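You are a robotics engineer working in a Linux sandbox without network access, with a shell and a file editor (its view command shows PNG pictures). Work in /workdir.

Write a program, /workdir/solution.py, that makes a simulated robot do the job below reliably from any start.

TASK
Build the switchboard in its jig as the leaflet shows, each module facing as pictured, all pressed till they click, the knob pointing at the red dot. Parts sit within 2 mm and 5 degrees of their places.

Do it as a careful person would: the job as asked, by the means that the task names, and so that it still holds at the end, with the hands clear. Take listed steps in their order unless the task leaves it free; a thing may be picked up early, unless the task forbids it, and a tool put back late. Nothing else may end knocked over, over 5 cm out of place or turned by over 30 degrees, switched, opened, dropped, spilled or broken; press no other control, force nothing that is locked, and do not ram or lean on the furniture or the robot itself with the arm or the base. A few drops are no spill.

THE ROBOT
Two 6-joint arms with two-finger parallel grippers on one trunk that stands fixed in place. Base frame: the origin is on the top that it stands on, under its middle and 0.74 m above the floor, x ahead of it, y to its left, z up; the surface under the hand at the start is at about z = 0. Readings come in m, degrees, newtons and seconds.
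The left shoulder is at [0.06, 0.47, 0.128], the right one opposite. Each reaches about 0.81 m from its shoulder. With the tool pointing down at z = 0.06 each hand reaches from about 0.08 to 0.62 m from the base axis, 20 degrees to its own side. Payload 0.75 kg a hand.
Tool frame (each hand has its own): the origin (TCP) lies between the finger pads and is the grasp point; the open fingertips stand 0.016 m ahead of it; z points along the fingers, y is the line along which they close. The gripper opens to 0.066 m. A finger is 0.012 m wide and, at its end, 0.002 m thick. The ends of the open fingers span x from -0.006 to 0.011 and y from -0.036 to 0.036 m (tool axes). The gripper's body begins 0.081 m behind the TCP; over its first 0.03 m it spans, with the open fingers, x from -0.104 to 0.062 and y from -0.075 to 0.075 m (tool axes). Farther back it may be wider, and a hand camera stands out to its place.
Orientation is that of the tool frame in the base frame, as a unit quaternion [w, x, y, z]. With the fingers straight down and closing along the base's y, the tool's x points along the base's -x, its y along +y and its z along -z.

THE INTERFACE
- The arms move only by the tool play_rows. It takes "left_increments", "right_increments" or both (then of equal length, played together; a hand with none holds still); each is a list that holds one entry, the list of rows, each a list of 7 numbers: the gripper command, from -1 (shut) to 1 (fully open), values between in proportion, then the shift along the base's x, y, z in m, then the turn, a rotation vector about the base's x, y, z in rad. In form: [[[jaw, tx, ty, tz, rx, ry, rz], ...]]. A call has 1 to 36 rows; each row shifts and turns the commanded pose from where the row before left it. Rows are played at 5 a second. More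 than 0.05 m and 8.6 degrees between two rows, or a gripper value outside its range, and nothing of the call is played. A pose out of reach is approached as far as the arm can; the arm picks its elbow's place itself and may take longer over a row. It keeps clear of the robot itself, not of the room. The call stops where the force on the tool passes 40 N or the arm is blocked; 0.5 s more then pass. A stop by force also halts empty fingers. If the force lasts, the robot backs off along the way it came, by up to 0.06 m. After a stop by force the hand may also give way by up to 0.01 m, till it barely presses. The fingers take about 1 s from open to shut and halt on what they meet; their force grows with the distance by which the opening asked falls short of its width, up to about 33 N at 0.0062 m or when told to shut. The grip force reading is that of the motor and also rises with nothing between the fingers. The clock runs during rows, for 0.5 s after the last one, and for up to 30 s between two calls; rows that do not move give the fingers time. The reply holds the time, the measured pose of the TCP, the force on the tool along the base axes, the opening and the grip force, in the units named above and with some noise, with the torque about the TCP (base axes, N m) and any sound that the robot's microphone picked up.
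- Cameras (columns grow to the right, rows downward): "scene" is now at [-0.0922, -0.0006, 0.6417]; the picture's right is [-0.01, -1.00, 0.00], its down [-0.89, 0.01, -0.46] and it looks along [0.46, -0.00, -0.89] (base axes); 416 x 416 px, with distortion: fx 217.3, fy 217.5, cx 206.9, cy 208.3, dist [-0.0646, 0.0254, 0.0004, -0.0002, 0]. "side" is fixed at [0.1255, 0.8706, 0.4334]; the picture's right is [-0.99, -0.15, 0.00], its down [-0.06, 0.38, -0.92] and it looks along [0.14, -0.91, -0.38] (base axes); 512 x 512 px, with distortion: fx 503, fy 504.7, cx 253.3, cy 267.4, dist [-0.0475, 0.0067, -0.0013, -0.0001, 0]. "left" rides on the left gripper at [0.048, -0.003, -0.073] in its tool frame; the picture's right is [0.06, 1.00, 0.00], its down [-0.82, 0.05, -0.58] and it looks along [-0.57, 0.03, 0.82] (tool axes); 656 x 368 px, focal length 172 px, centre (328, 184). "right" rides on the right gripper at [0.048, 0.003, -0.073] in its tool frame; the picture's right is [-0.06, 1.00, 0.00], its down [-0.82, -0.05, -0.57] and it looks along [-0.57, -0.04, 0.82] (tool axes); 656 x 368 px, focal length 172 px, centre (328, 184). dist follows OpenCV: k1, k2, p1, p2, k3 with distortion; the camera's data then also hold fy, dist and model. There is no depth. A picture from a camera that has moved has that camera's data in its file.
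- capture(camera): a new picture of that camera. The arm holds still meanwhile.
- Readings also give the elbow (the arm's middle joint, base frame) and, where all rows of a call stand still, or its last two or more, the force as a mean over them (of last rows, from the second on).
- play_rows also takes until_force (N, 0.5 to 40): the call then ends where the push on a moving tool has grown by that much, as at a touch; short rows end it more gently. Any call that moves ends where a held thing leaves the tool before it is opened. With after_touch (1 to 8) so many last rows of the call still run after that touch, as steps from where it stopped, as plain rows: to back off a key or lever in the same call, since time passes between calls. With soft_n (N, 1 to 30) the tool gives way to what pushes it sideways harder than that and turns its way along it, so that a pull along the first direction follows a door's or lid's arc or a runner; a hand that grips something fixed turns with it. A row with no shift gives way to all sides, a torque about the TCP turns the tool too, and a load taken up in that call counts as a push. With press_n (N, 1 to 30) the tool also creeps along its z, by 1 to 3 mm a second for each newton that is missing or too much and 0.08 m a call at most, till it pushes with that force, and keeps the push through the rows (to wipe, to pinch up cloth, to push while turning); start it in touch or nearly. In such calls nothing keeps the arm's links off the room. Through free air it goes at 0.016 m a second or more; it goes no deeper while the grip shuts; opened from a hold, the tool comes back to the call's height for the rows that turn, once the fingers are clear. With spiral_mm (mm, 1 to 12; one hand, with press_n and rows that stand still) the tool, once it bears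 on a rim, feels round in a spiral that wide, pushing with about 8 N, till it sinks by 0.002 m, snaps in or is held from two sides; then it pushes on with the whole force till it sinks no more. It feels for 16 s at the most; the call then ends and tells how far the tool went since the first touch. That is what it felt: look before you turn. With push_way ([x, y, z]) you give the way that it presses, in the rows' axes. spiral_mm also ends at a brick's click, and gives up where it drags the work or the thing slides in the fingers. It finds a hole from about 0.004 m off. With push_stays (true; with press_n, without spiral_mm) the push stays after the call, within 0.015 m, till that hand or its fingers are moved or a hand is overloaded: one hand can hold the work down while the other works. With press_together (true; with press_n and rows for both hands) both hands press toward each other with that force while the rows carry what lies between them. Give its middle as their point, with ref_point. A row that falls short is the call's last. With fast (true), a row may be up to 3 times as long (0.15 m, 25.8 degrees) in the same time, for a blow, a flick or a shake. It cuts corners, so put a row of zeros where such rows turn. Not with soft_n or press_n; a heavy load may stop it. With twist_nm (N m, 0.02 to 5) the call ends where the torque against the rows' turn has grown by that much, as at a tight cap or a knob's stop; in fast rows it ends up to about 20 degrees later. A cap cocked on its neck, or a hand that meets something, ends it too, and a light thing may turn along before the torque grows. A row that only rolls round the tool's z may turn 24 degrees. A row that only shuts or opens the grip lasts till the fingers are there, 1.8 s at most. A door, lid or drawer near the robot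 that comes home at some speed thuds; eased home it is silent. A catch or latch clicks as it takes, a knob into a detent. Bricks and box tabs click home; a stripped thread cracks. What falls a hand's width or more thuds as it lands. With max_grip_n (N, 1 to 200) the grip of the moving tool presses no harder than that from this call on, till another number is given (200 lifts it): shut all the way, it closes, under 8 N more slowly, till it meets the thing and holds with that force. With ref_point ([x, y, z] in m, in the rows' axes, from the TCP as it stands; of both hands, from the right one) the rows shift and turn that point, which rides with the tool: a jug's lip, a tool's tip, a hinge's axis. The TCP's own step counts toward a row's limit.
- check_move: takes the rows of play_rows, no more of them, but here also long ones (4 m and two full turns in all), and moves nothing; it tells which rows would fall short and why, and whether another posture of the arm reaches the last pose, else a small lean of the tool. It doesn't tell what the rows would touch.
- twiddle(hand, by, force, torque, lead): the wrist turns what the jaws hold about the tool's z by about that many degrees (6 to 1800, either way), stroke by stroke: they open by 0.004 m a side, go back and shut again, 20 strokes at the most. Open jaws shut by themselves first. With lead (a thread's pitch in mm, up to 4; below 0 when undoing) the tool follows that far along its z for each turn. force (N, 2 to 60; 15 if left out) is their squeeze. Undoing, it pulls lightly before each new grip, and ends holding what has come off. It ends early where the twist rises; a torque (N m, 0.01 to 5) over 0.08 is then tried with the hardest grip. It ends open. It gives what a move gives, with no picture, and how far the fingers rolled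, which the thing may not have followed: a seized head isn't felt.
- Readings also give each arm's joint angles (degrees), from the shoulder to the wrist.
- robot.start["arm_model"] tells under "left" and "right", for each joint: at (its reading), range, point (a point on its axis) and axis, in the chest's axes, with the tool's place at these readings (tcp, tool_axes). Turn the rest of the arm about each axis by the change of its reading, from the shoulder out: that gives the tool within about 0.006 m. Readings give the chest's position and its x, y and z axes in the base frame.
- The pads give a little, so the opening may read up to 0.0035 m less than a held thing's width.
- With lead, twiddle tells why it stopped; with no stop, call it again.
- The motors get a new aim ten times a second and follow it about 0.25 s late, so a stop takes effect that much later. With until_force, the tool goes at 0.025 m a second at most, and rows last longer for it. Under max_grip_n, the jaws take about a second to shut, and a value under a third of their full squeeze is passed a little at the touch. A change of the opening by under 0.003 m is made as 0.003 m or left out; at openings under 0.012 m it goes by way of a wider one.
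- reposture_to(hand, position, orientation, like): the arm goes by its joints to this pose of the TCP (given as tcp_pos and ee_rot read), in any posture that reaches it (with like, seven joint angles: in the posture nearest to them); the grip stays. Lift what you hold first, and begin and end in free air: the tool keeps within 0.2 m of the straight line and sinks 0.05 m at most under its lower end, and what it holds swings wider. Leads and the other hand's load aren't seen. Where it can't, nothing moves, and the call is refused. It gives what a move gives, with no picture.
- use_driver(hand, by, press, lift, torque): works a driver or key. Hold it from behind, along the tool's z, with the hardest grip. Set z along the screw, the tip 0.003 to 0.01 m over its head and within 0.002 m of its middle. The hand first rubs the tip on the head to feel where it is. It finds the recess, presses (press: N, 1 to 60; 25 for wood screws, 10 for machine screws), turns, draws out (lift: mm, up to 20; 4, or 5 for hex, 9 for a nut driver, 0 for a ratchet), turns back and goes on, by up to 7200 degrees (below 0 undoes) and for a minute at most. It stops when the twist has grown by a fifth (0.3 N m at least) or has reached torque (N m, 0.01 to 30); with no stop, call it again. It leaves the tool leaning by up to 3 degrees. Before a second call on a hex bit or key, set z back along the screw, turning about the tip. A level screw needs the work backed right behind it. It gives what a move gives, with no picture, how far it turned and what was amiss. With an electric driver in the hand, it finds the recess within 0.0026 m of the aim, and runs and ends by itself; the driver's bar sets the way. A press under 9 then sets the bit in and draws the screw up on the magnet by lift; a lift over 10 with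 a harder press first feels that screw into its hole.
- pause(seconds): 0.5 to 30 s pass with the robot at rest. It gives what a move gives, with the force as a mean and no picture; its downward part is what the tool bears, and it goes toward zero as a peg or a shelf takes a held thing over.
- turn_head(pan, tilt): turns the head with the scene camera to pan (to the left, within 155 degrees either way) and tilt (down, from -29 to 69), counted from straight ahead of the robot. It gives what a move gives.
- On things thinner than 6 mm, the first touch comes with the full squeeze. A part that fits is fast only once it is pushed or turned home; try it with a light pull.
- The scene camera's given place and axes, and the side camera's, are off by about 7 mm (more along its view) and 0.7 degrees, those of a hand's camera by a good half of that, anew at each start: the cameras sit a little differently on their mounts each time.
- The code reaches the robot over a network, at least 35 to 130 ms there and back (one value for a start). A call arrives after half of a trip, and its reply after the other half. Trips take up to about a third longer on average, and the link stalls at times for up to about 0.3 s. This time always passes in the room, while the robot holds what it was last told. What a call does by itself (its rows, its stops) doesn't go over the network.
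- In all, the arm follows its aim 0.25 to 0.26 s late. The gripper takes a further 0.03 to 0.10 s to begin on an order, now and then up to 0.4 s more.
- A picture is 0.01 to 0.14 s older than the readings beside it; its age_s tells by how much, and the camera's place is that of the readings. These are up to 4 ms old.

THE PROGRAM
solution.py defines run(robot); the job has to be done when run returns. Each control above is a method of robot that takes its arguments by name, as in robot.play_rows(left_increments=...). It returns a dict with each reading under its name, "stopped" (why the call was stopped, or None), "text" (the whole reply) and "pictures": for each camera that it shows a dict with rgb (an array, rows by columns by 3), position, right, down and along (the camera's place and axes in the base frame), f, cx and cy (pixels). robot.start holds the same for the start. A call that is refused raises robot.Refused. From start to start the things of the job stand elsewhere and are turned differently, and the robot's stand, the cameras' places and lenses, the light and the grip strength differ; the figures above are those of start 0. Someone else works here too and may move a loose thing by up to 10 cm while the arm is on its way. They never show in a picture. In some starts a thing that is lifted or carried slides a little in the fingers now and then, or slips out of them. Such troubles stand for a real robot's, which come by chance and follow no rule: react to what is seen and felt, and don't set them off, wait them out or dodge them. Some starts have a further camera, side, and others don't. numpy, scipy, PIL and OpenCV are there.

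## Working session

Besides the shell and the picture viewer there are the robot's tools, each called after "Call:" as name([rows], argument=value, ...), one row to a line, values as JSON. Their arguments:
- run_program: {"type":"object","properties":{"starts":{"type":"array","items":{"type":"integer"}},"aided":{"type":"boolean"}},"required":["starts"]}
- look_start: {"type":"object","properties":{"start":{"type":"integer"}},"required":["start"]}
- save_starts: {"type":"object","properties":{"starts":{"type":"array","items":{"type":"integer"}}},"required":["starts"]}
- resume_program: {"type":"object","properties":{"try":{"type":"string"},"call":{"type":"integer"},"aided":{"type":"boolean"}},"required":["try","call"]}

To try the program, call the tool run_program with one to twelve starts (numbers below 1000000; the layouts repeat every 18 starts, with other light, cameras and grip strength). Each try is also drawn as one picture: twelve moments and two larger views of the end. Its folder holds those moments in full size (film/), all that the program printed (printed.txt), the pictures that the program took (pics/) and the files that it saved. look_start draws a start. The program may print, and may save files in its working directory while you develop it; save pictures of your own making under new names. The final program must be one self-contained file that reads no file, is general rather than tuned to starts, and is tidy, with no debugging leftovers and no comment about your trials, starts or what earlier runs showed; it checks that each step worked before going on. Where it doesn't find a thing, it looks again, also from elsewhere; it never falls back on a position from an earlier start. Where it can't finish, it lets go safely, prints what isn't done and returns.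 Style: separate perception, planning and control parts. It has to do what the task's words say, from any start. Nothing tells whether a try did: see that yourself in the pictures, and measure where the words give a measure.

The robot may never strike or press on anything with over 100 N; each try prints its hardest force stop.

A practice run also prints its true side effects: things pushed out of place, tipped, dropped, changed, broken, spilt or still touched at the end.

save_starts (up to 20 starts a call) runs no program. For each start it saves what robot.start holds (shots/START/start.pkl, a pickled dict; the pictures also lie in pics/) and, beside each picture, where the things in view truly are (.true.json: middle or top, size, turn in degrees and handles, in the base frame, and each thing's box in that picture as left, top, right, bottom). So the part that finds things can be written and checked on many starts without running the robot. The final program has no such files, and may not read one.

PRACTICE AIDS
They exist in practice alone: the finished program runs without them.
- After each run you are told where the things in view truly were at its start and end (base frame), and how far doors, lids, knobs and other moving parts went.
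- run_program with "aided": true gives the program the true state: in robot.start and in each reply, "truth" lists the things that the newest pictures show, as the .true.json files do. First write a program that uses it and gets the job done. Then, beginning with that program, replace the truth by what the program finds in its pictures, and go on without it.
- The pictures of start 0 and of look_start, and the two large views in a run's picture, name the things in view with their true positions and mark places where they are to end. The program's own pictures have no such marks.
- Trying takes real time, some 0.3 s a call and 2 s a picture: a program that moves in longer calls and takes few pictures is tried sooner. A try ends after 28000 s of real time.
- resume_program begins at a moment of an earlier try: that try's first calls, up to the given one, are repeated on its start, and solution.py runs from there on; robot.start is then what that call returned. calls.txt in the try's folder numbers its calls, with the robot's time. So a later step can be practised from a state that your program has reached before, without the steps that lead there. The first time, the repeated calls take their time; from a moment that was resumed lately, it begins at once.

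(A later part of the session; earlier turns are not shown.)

```bash
cd /workdir && ls && wc -l src/* && cat b.sh && cat src/h_arm.py
```

```text
b.sh
build.py
d3
d5
d5_0
d5_4
d5_9
pics
runs
shots
solution.py
src
start0
tmp
x.sh
    87 src/a_head.py
   145 src/b_shape.py
   112 src/c_parts.py
   216 src/d_vision.py
   237 src/e_search.py
    67 src/e_track.py
   113 src/f_chain.py
   455 src/g1_planning.py
   100 src/g2_bench.py
   161 src/h_arm.py
   472 src/i_job.py
  2165 total
#!/bin/bash
# b.sh [run call [experiment.py]] : development build; with arguments, for resume_program from a snapshot
cd /workdir
if [ -n "$1" ]; then echo "REPLAY=('$1',$2)" > tmp/replay.py; else echo "REPLAY=None" > tmp/replay.py; fi
python3 build.py tmp/rec.py tmp/replay.py tmp/dev.py $3 && python3 -c "import ast;ast.parse(open('solution.py').read())"
# ======================================================================================
# Control: moving an arm whose joints are soft and have friction
# ======================================================================================

MOST_ROWS, LONGEST_ROW, WIDEST_ROW = 36, 48 * MM, 8.4 * DEG


class Mishap(Exception):
    """Something went otherwise than planned; the step can be tried again."""


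class Shortfall(Mishap):
    """An arm came only near to the pose that it was sent to."""


class Unfinished(Exception):
    """The job cannot go on."""


class Arm:
    """Aims each motor beyond its goal by the joint's sag and play, and corrects by the readings."""

    SAG = np.array([0, -1.75, -0.62, -0.35, -0.25, 0]) * DEG
    PLAY = np.array([0.13, 0.62, 0.30, 0.15, 0.17, 0.15]) * DEG
    PLAY_UNDER_LOAD = np.array([0, 0.68, 0, 0, 0, 0]) * DEG
    GIVE_PER_TORQUE = np.array([0.25, 0.25, 0.2, 0.5, 0.45, 2.5]) * DEG

    def __init__(self, robot, side):
        self.robot, self.side = robot, side
        self.chain = Chain(robot.start, side)
        self.model = ArmModel(self.chain)
        self.jaw, self.parked = FULL_OPENING, False
        self.clicks, self.pops = 0, 0
        self.part, self.grasp, self.barred = None, None, []
        self._read(robot.start)
        drawn = robot.start["arm_model"][side]
        axes = Rotation.from_matrix(np.transpose(drawn["tool_axes"])).as_matrix()
        self.stated_mount = inverse(pose(robot.start[side + "_tcp_pos"], axes)) @ View(robot.start["pictures"][side]).frame
        self.mount = self.stated_mount
        self._settle(np.zeros(6))

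    @property
    def tool(self):
        """The true pose of the tool."""
        return self.model.tool(self.joints)

    @property
    def has_hold(self):
        """Whether the fingers are still kept apart by the part that they took."""
        return self.part is not None and self.opening > self.grasp.width - 7 * MM

    def prisms(self):
        """The arm as it stands, for the other arm to avoid."""
        upper, fore, _ = self.chain.links(self.joints)
        elbow = self.chain.shoulder + upper
        return [beam(self.chain.shoulder, elbow, 75), beam(elbow, elbow + fore, 75),
                box((-104, 66), span(160), (-240, FINGER_TIP), "finger", frame=self.tool)]

    def _read(self, reply):
        w, x, y, z = reply[self.side + "_ee_rot"]
        self.joints = self.chain.solve(pose(reply[self.side + "_tcp_pos"], Rotation.from_quat([x, y, z, w]).as_matrix()))
        self.opening, self.clock = reply[self.side + "_grip_width"], reply["clock"]
        self.force = np.array(reply.get(self.side + "_mean force", reply[self.side + "_force"]))

    def _play(self, joints):
        return self.PLAY + self.PLAY_UNDER_LOAD * np.abs(self.chain.loads(joints))

    def _lead(self, joints, slack):
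        """How far the motors must aim beyond the joints, with the slack (-1 to 1) taken up."""
        return self.SAG * self.chain.loads(joints) + slack * self._play(joints)

    def _settle(self, slack):
        """Takes the motors' aim to be the one that holds the arm where it is read to stand."""
        self.slack, self.aim = slack, self.joints + self._lead(self.joints, slack)

    def _feel_slack(self):
        self.slack = np.clip((self.aim - self.joints - self._lead(self.joints, 0)) / self._play(self.joints), -1, 1)

    def _send(self, aims, rest):
        """Plays the rows that take the motors through these aims, then so many rows of rest."""
        frames = [self.chain.forward(self.aim)]
        for frame in self.chain.forward(np.reshape(aims, (-1, 6))):
            frames.extend(straight_path(frames[-1], frame, LONGEST_ROW, WIDEST_ROW))
        frames = np.array(frames + frames[-1:] * rest)
        jaw = 2 * self.jaw / FULL_OPENING - 1
        rows = [[jaw, *step] for step in difference(frames[1:], frames[:-1]).tolist()]
        for first in range(0, len(rows), MOST_ROWS):
            reply = self.robot.play_rows(**{self.side + "_increments": [rows[first:first + MOST_ROWS]]})
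            self._read(reply)
            heard = str(reply.get("heard"))
            self.clicks += max(heard.count("snap"), heard.count("click"))
            self.pops += heard.count("pop")
            if reply["stopped"] or (len(aims) and "out of reach" in reply["text"]):
                self._settle(np.zeros(6))
                if reply["stopped"]:
                    raise Mishap(f"the {self.side} arm was stopped")
                raise Shortfall(f"the {self.side} arm fell short")
        self.aim = self.chain.solve(frames[-1])

    def follow_joints(self, path, rest=0, free=True):
        """Takes the joints along a path, a row for each entry. A goal in free air that is not reached is barred."""
        aims, previous, slack = [], self.joints, self.slack
        for joints in path:
            step = joints - previous
            slack = slack + np.minimum(np.abs(step) / (0.4 * self.PLAY), 1) * (np.sign(step) - slack)
            aims.append(joints + self._lead(joints, slack))
            previous = joints
        try:
            self._send(aims, rest)
        except Mishap:
            if free and (self.part is None or self.has_hold):
                self.barred.append(path[-1])
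            raise
        if free:
            self._settle(slack)
        else:
            self._feel_slack()

    def follow(self, path, rest=0, free=True):
        """Takes the tool through some poses, slowly enough that no joint is set swinging."""
        corners, rows = np.vstack([self.joints, self.model.joints(np.array(path))]), []
        for start, end in zip(corners, corners[1:]):
            rows.extend(np.linspace(start, end, int(np.abs(end - start).max() / (6.1 * DEG)) + 2)[1:])
        self.follow_joints(rows, rest, free)

    def go(self, target, stride, rest=0, free=True):
        self.follow(straight_path(self.tool, target, stride), rest=rest, free=free)

    def nudge(self, target):
        """Takes the fingertips a short way by shoulder and wrist, since the other joints' play leads them astray."""
        moving, matched = [1, 3, 4, 5], [0, 1, 2, 5]
        wanted = difference(target @ PINCH, self.tool @ PINCH)[matched]
        joints = self.joints.copy()
        joints[moving] += np.linalg.solve(self.chain.tip_slopes(joints)[moving][:, matched].T, wanted)
        self.follow_joints([joints], free=False)

    def bear(self, target, forces):
        """Aims beyond a pose, joint by joint, so that the fingertips bear down with these forces in turn."""
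        joints = self.model.joints(target)
        levers = -self.chain.tip_slopes(joints)[:, 2]
        self.follow_joints(joints + np.outer(forces, levers * self.GIVE_PER_TORQUE), free=False)

    def set_jaw(self, opening):
        """Opens or shuts the fingers, again if a stop halts them."""
        self.jaw = float(np.clip(opening, 0, FULL_OPENING))
        for _ in range(3):
            with suppress(Mishap):
                self._send([], rest=1)
                return self._feel_slack()
        raise Mishap(f"the {self.side} fingers are blocked")

    def capture(self):
        return self.robot.capture(camera=self.side)["pictures"][self.side]

    def view(self, picture):
        view = View(picture, self.tool @ self.mount)
        hide_fingers(view, self.tool, self.opening)
        return view

    def look(self):
        return self.view(self.capture())
```

```bash
cd /workdir && cat src/i_job.py
```

```text
# ======================================================================================
# Control: taking the hands about the bench
# ======================================================================================

class Driver:
    """Moves one arm at a time along clear routes, the other one parked."""

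    def __init__(self, bench):
        self.bench = bench

    def travel(self, arm, goal, opening=None):
        for other in self.bench.arms:
            if other is not arm:
                self.park(other)
        self._drive(arm, goal, arm.jaw if opening is None else opening)

    def park(self, arm):
        if not arm.parked:
            self._drive(arm, pose(arm.chain.shoulder * (1, 1, 0) + (0.25, 0, 0.26), DOWN), arm.jaw)
            arm.parked = True

    def back_off(self, arm, way, distance):
        arm.go(shifted(arm.tool, way * distance), stride=12 * MM)

    def _drive(self, arm, goal, opening):
        load = part_balls(arm.part.shape, inverse(arm.grasp.tool)) if arm.part else None
        path = self.bench.room(arm, arm.part).route(goal, max(opening, arm.opening), load)
        if path is None:
            raise Mishap("no clear way")
        arm.jaw, arm.parked = opening, False
        arm.follow_joints(path, rest=1)


# ======================================================================================
# Control: looking for things
# ======================================================================================

HEAD_POSES = ((0, 62), (-25, 55), (25, 55), (0, 48), (0, 69))
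TIME_ALLOWED = 3000.0


class Scout:
    """Takes pictures and keeps the bench's knowledge up to date with them."""

    def __init__(self, robot, bench, driver):
        self.robot, self.bench, self.driver = robot, bench, driver
        self.examined = []

    def find_jig(self):
        for head in HEAD_POSES:
            view = self._scene(*head)
            jig = find_large(view, "jig", (0.28, 0, 0), 0.35)
            leaflet = find_leaflet(view, jig.frame) if jig else None
            if leaflet is not None:
                self.bench.set_jig(jig, leaflet)
                self.bench.places = self._take_in(view).table_places(0.03)
                return
        raise Unfinished("the jig and its leaflet were not found")

    def calibrate(self, arm):
        """Learns how the arm and its camera differ from their readings, by views of the jig."""
        jig, best_mount = self.bench.jig, 0.0
        for tool in calibration_poses(self.bench.room(arm), jig.frame):
            self.driver.travel(arm, tool, FULL_OPENING)
            picture = arm.capture()
            if not arm.model.sightings and best_mount < 0.9:
                mount, agreement = find_mount(picture, arm.stated_mount, arm.opening)
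                if agreement > best_mount:
                    arm.mount, best_mount = mount, agreement
                if best_mount < 0.7:
                    continue
            view = arm.view(picture)
            fit = find_jig_closely(view, jig.frame, rough=len(arm.model.sightings) < 2)
            if fit.agreement > 0.7:
                doubt = np.linalg.inv(fit.information + np.linalg.inv(spread(0.05, 20 * DEG))) + spread(0.6 * MM, 0.25 * DEG)
                arm.model.learn(arm.joints, inverse(arm.tool) @ fit.frame, jig.frame, doubt)

    def take_stock(self):
        """Looks closely at the specks, as long as they may be parts that are missing."""
        while self._inspect_next(self.bench.missing(), 0.2):
            pass

    def find(self, kind):
        """The known loose parts of a kind, nearest first, or else one that further looks turn up."""
        searches, self.examined = self._searches(), []
        while not (parts := [part for part in self.bench.loose if part.kind == kind]):
            if not self._inspect_next({kind}, 0.1) and not next(searches, False):
                raise Unfinished(f"the {kind} was not found")
        return sorted(parts, key=lambda part: length(part.middle - self.bench.jig.middle))

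    def track(self, arm, part, reach):
        """Looks at a part before the hand. Tells whether it is much as it was thought to be."""
        doubt = spread(4 * MM + reach / 2, 1.5 * DEG, 6 * DEG, 5 * MM)
        seen = refit(arm.look(), Part(part.kind, settled(part.frame)), doubt, reach, self.bench.solids(part))
        if seen is None:
            self.bench.forget(part)
            raise Mishap(f"the {part.kind} is not where it was")
        change = difference(seen.frame, part.frame)
        as_thought = seen.kind == part.kind and length(change[:3]) < 15 * MM and length(change[3:]) < 12 * DEG
        part.kind, part.frame = seen.kind, seen.frame
        return as_thought

    def check_hold(self, arm, view, others):
        """Measures how the part sits in the fingers."""
        part = arm.part
        part.frame = arm.tool @ inverse(arm.grasp.tool)
        seen = refit_held(view, part, arm.tool, others) if arm.has_hold else None
        if seen is None:
            arm.grasp = Grasp(arm.grasp.tool, arm.grasp.width, arm.grasp.opening, rough=True)
            raise Mishap(f"the {part.kind} is not in the fingers as it should be")
        part.frame = seen.frame
        arm.grasp = grasp_as_held(part.kind, inverse(part.frame) @ arm.tool)

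    def sight(self, arm, board, insist=True):
        """Looks at the board and at any held part. Gives the board's pose as this picture has it."""
        view = arm.look()
        if arm.part:
            self.check_hold(arm, view, [(self.bench.board_shape, board)])
        return self._fit_board(view, board, arm.part, insist)

    def sight_laid(self, arm, part, board):
        """Measures how a part lies on the board."""
        view = arm.look()
        board = self._fit_board(view, board, None)
        as_seen = board @ inverse(self.bench.jig.frame)
        seen = refit(view, Part(part.kind, as_seen @ part.frame), spread(1 * MM, 1.5 * DEG, height=4 * MM), 7 * MM,
                     [(self.bench.board_shape, board)])
        if seen is None:
            self.bench.forget(part)
            raise Mishap(f"the {part.kind} is not seen on the board")
        part.kind, part.frame = seen.kind, inverse(as_seen) @ seen.frame

    def _fit_board(self, view, board, held, insist=True):
        """The board's pose in a view. If it is not seen clearly, that is a mishap or else the old pose stands."""
        as_seen = board @ inverse(self.bench.jig.frame)
        others = [part.solid if part is held else (part.shape, as_seen @ part.frame)
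                  for part in self.bench.loose if part is held or self.bench.on_board(part)]
        shape, doubt = self.bench.board_shape, spread(4 * MM, 1 * DEG)
        fit = fit_edges(view, shape, board, doubt, others, (9, 6, 4, 2))
        if fit.agreement > 0.5 or fit_edges(view, shape, fit.frame, doubt, others, (2,), shadowed=True).agreement > 0.75:
            return fit.frame
        if insist:
            raise Mishap("the board is not seen clearly")
        return board

    def _scene(self, pan, tilt):
        for arm in self.bench.arms:
            self.driver.park(arm)
        self.robot.turn_head(pan=pan, tilt=tilt)
        return View(self.robot.capture(camera="scene")["pictures"]["scene"])

    def _take_in(self, view):
        """Notes the large parts and the specks in a view of the whole table."""
        for kind in sorted(self.bench.missing() & {"grid", "plate"}):
            part = find_large(view, kind, (0.25, 0, 0), 0.55)
            self.bench.loose += [part] if part else []
        top = TopView(view, self.bench.cover())
        self.bench.specks, self.examined = [speck for speck in self.bench.specks if speck.score > 1], []
        self._note_specks(top)
        return top

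    def _note_specks(self, top):
        """Adds the specks that are neither known parts, nor examined, nor noted more clearly already."""
        settled_places = self.examined + [part.middle for part in self.bench.loose if part.shape.radius < 0.05]
        for kinds, specks in ((MODULE_KINDS, top.light_specks()), (("knob",), top.dark_specks())):
            for score, place in specks:
                twins = [speck for speck in self.bench.specks if speck.kinds == kinds and length(speck.middle - place) < 0.035]
                if all(length((other - place)[:2]) > 0.028 for other in settled_places) and all(
                        twin.score < score for twin in twins):
                    self.bench.specks = [speck for speck in self.bench.specks if speck not in twins]
                    self.bench.specks.append(Speck(place, kinds, min(score, 1.0)))

    def _searches(self):
        """Ever wider ways of turning up specks."""
        for head in HEAD_POSES[:3]:
            self._take_in(self._scene(*head))
            yield True
        for part in [part for part in self.bench.loose if part.kind in MODULE_KINDS]:
            self.bench.forget(part)
        yield True
        spots = []
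        for place in sorted(self.bench.places, key=lambda place: length(place - self.bench.jig.middle)):
            spots += [place] if all(length(place - spot) > 0.14 for spot in spots) else []
        for spot in spots:
            self.bench.specks.append(Speck(spot, tuple(self.bench.missing()), 0.15))
            yield True

    def _inspect_next(self, kinds, least_score):
        """Looks at the likeliest speck that may be of these kinds. Tells whether there was one."""
        specks = [speck for speck in self.bench.specks if kinds & set(speck.kinds) and speck.score > least_score]
        if not specks:
            return False
        if max(arm.clock for arm in self.bench.arms) > TIME_ALLOWED:
            raise Unfinished("the job has taken too long")
        active = [arm.tool[:3, 3] for arm in self.bench.arms if not arm.parked] or [self.bench.jig.middle]
        speck = max(specks, key=lambda speck: min(speck.score, 0.4) + (speck.score > 1) - 0.3 * length(speck.middle - active[0]))
        look = look_pose([self.bench.room(arm) for arm in self.bench.arms], speck.middle)
        try:
            if look is not None:
                with suppress(Shortfall):
                    self.driver.travel(*look, FULL_OPENING)
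        finally:
            self.bench.specks.remove(speck)
            self.examined.append(speck.middle)
        if look is not None:
            self._examine(look[0].look(), speck)
        return True

    def _examine(self, view, speck):
        """Recognises what lies at and round a speck in a hand camera's view."""
        for kind in sorted(self.bench.missing() & set(speck.kinds) & {"grid", "plate"}):
            part = recognise(view, [kind], speck.middle, 0.13, self.bench.solids())
            self.bench.loose += [part] if part else []
        low, high = speck.middle[:2] - 0.2, speck.middle[:2] + 0.2
        top = TopView(view, self.bench.cover(), low, high)
        for kinds, found in ((MODULE_KINDS, top.light_specks()), (("knob",), top.dark_specks())):
            for _, place in sorted(found, key=lambda each: -each[0]):
                taken = any(part.hull.distance(place + 0.01 * Z) < 5 * MM for part in self.bench.loose)
                if length(place - speck.middle) < 0.06 and not taken and self.bench.missing() & set(kinds):
                    part = recognise(view, kinds, place, 0.02, self.bench.solids())
                    if part and (shows_whole(view, part) or length((part.middle - speck.middle)[:2]) < 0.02):
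                        self.bench.add_loose(part, shows_face(view, part))
                    elif part:
                        self.bench.specks.append(Speck(part.middle, kinds, 2.0))
        self._note_specks(TopView(view, self.bench.cover(), low, high))


# ======================================================================================
# Control: handling the parts
# ======================================================================================

HARDEST_PUSH, HARDEST_READING = 30.0, 29.0
AIM_OFFSETS = np.array([(0, 0, 0), (0, 0, -1.5), (1.2, 0, -1), (-1.2, 0, -1), (0, 1.2, 0), (0, -1.2, 0)]) * MM


class Fitter:
    """Picks parts up, puts them down, and seats them."""

    def __init__(self, bench, driver, scout):
        self.bench, self.driver, self.scout = bench, driver, scout

    def pick(self, arm, part, grasp):
        """Takes the part, unless it turns out to lie otherwise than the grasp was planned for."""
        self.driver.travel(arm, part.frame @ grasp.tool @ pose(-STANDOFF * Z), grasp.opening)
        if not self.scout.track(arm, part, 21 * MM):
            return
        arm.go(part.frame @ grasp.tool @ pose(-22 * MM * Z), stride=12 * MM, rest=1)
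        if not self.scout.track(arm, part, 7 * MM):
            self.driver.back_off(arm, -arm.tool[:3, 2], STANDOFF / 2)
            return
        arm.go(part.frame @ grasp.tool, stride=4 * MM, rest=1)
        arm.set_jaw(0)
        if abs(arm.opening - grasp.width) > 5 * MM and not (grasp.rough and arm.opening > grasp.width):
            arm.set_jaw(grasp.opening)
            raise Mishap(f"the fingers missed the {part.kind}")
        arm.part, arm.grasp = part, grasp.as_taken(inverse(part.frame) @ arm.tool)
        arm.go(self.bench.room(arm).raised(arm.tool, LIFT), stride=10 * MM, rest=1)
        if not grasp.rough:
            self.scout.check_hold(arm, arm.look(), self.bench.solids(part))

    def put_down(self, arm, frame):
        """Lowers the held part at a resting pose until the table bears it, and lets go."""
        part = arm.part
        self.driver.travel(arm, self.bench.room(arm).raised(frame @ arm.grasp.tool, LIFT))
        if not arm.has_hold:
            raise Mishap(f"the {part.kind} has left the fingers")
        arm.go(shifted(frame @ arm.grasp.tool, 10 * MM * Z), stride=7 * MM)
        start = arm.tool
        for drop in np.arange(3, 28, 3) * MM:
            arm.follow([shifted(start, (1.5 * MM - drop) * Z), shifted(start, -drop * Z)], free=False)
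            if arm.tool[2, 3] - (start[2, 3] - drop) > 2.2 * MM:
                break
        part.frame = settled(arm.tool @ inverse(arm.grasp.tool))
        if arm.grasp.rough:
            self.bench.forget(part)
        arm.follow([arm.tool], free=False)
        self._let_go(arm, arm.grasp.opening)
        self.driver.back_off(arm, -arm.tool[:3, 2], STANDOFF)

    def seat(self, arm, seat):
        """Leads the held part into its seat and pushes it home, as far as the fingers can go with it."""
        part, board = arm.part, self.bench.jig.frame
        in_board = inverse(board) @ seat
        self.driver.travel(arm, self.bench.room(arm).raised(seat @ arm.grasp.tool, CARRYING_HEIGHT - seat[2, 3]))
        board = self._enter(arm, in_board, board)
        if part.kind != "plate":
            self._push(arm, board @ in_board @ arm.grasp.tool, 3 if part.kind == "grid" else HARDEST_PUSH)
        part.frame = seat
        self._let_go(arm, arm.opening + (4 if part.kind == "plate" else 10) * MM)
        self.driver.back_off(arm, Z, LIFT)
        if part.kind == "grid" or self.bench.clicks_owed() > 0:
            self.scout.sight_laid(arm, part, board)

    def secure(self, part, seat):
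        """Makes sure that a part that lies in its seat is home, and that all parts before it still are."""
        earlier = sorted(self.bench.fitted[1:], key=lambda other: length(other.middle - part.middle), reverse=part.kind == "plate")
        for others, owed in ((earlier, 1), ([part, part] + earlier, 0)):
            for other in others:
                if self.bench.clicks_owed() > owed:
                    arm = self._press(other.kind, seat if other is part else other.frame)
        if self.bench.clicks_owed() > 0:
            self.scout.sight_laid(arm, part, self.bench.jig.frame)
            raise Mishap(f"the {part.kind} does not click home")
        self.bench.add_fitted(part, seat)

    def _enter(self, arm, in_board, board):
        """Tries until the held part is well into its seat. Gives the board's pose as last seen."""
        part, entry = arm.part, ENTRIES[arm.part.kind]
        board = self._sight_held(arm, board)
        _, way = entry.best_way(self.bench.room(arm, part, at_board=True), board @ in_board, arm.grasp)
        for offset in AIM_OFFSETS:
            aimed = in_board @ shifted(way, offset)
            for _ in range(3):
                arm.go(board @ aimed[0] @ arm.grasp.tool, stride=8 * MM)
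                arm.go(board @ aimed[1] @ arm.grasp.tool, stride=4 * MM, rest=1)
                board = self._sight_held(arm, board)
                if length(difference(board @ aimed[1], part.frame)[:3]) < 4 * MM:
                    break
            tools = board @ aimed @ arm.grasp.tool
            if part.kind == "knob":
                for tool in tools[2:]:
                    arm.nudge(tool)
            else:
                for tool in tools[2:Entry.FREE_KEYS]:
                    arm.go(tool, stride=2.5 * MM)
                arm.follow(tools[Entry.FREE_KEYS:], rest=1, free=False)
            board = self._sight_held(arm, board, insist=False)
            if entry.has_entered(inverse(board @ in_board) @ part.frame):
                return board
            arm.go(shifted(arm.tool, (way[1] - way[-1])[2, 3] * Z), stride=4 * MM)
        raise Mishap(f"the {part.kind} does not enter its seat")

    def _sight_held(self, arm, board, insist=True):
        """Looks at the held part and the board, and makes sure that the hold will still do."""
        kind, before = arm.part.kind, arm.grasp.tool
        board = self.scout.sight(arm, board, insist)
        if not arm.grasp.seat_turns or length(difference(arm.grasp.tool, before)[3:]) > 30 * DEG:
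            raise Mishap(f"the {kind} is not held fit for seating")
        return board

    @staticmethod
    def _push(arm, home, hardest):
        """Takes the tool down to its home pose and bears down ever harder, until a click or a force limit."""
        clicks = arm.clicks
        try:
            if arm.tool[2, 3] > home[2, 3] + 3 * MM:
                arm.go(shifted(home, 1 * MM * Z), stride=2.5 * MM, free=False)
            for force in np.arange(3, hardest + 1, 3):
                if arm.clicks > clicks or arm.force[2] > HARDEST_READING:
                    break
                arm.bear(home, [force - 1.5, force])
        except Mishap:
            if arm.tool[2, 3] > home[2, 3] + 4 * MM:
                raise

    def _press(self, kind, seat):
        """Presses the part in a seat with the fingertips. Gives the arm that did it."""
        press = press_pose([self.bench.room(arm, at_board=True) for arm in self.bench.arms], kind, seat)
        if press is None:
            raise Mishap(f"the {kind} cannot be reached")
        arm, home, opening = press
        self.driver.travel(arm, self.bench.room(arm).raised(home, LIFT), opening)
        arm.go(shifted(home, 24 * MM * Z), stride=8 * MM, rest=2)
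        home = self.scout.sight(arm, self.bench.jig.frame) @ inverse(self.bench.jig.frame) @ home
        arm.go(shifted(home, 10 * MM * Z), stride=5 * MM)
        self._push(arm, home, HARDEST_PUSH)
        self.driver.back_off(arm, Z, LIFT)
        return arm

    @staticmethod
    def _let_go(arm, opening):
        arm.part, arm.grasp = None, None
        arm.set_jaw(opening)


# ======================================================================================
# The job
# ======================================================================================

MOST_MOVES, MOST_MISHAPS = 12, 8


class Job:
    def __init__(self, robot):
        self.bench = Bench([Arm(robot, side) for side in ("left", "right")])
        self.driver = Driver(self.bench)
        self.scout = Scout(robot, self.bench, self.driver)
        self.fitter = Fitter(self.bench, self.driver, self.scout)

    def build(self):
        self._persist(self.scout.find_jig)
        for arm in self.bench.arms:
            self._persist(self.scout.calibrate, arm)
        self._persist(self.scout.take_stock)
        for kind, x, z in STEPS:
            self._persist(self._fit, kind, self.bench.jig.frame @ pose((x * MM, 0, z * MM)))

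    def stand_back(self):
        """Puts down what is still held and takes both hands clear."""
        for arm in self.bench.arms:
            with suppress(Unfinished):
                self._persist(lambda: arm.part and self._set_aside(arm), tries=3)
            with suppress(Unfinished):
                self._persist(self.driver.park, arm, tries=3)

    def _persist(self, action, *arguments, tries=MOST_MISHAPS):
        """Carries an action out, beginning it again after each mishap."""
        for _ in range(tries):
            try:
                return action(*arguments)
            except Mishap as mishap:
                print("Mishap:", mishap)
                with suppress(Mishap):
                    self._recover()
        raise Unfinished("too many mishaps")

    def _fit(self, kind, seat):
        """Makes moves until one more part is fitted."""
        count = len(self.bench.fitted)
        for _ in range(MOST_MOVES):
            self._move(kind, seat)
            if len(self.bench.fitted) > count:
                return
        raise Mishap(f"the {kind} is not getting to its seat")

    def _move(self, kind, seat):
        """Takes a held part to its seat or to a place on the way, or secures one in its seat, or picks one up."""
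        for arm in self.bench.arms:
            if arm.part:
                wanted = arm.part.kind == kind and not arm.grasp.rough
                target = MovePlanner(self.bench, arm.part, seat).destination(arm, arm.grasp) if wanted else None
                if target is None:
                    return self._set_aside(arm)
                if np.allclose(target[:3, 3], seat[:3, 3]):
                    return self.fitter.seat(arm, target)
                return self.fitter.put_down(arm, target)
        for part, turn_angle in product(self.bench.loose, SEAT_TURNS.get(kind, (0,))):
            if part.kind == kind and lies_in(part, seat @ flat_pose(0, 0, 0, turn_angle)):
                return self.fitter.secure(part, seat @ flat_pose(0, 0, 0, turn_angle))
        parts = self.scout.find(kind)
        for part in parts:
            if choice := MovePlanner(self.bench, part, seat).first_grasp():
                return self.fitter.pick(choice[0], part, choice[1])
        for part in parts:
            self.bench.forget(part)
        self.scout.take_stock()
        raise Mishap(f"the {kind} cannot be taken as it lies")

    def _set_aside(self, arm):
        target = MovePlanner(self.bench, arm.part, self.bench.jig.frame).resting_pose(arm, arm.grasp)
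        if target is None:
            raise Unfinished(f"there is no place for the {arm.part.kind}")
        self.fitter.put_down(arm, target)

    def _recover(self):
        """Notes a part that has left the fingers, and gets the working hand up and clear."""
        for arm in self.bench.arms:
            if arm.part and not arm.has_hold:
                arm.part.frame = arm.tool @ inverse(arm.grasp.tool)
                self.bench.forget(arm.part)
                arm.part, arm.grasp = None, None
            if not arm.parked and arm.tool[2, 3] < 0.11:
                arm.go(self.bench.room(arm).raised(arm.tool, min(0.12 - arm.tool[2, 3], 0.07)), stride=10 * MM)


def run(robot):
    job = Job(robot)
    try:
        job.build()
    except Unfinished as reason:
        print("Not done:", ", ".join(step[0] for step in STEPS[len(job.bench.fitted):]), f"({reason})")
    job.stand_back()
```

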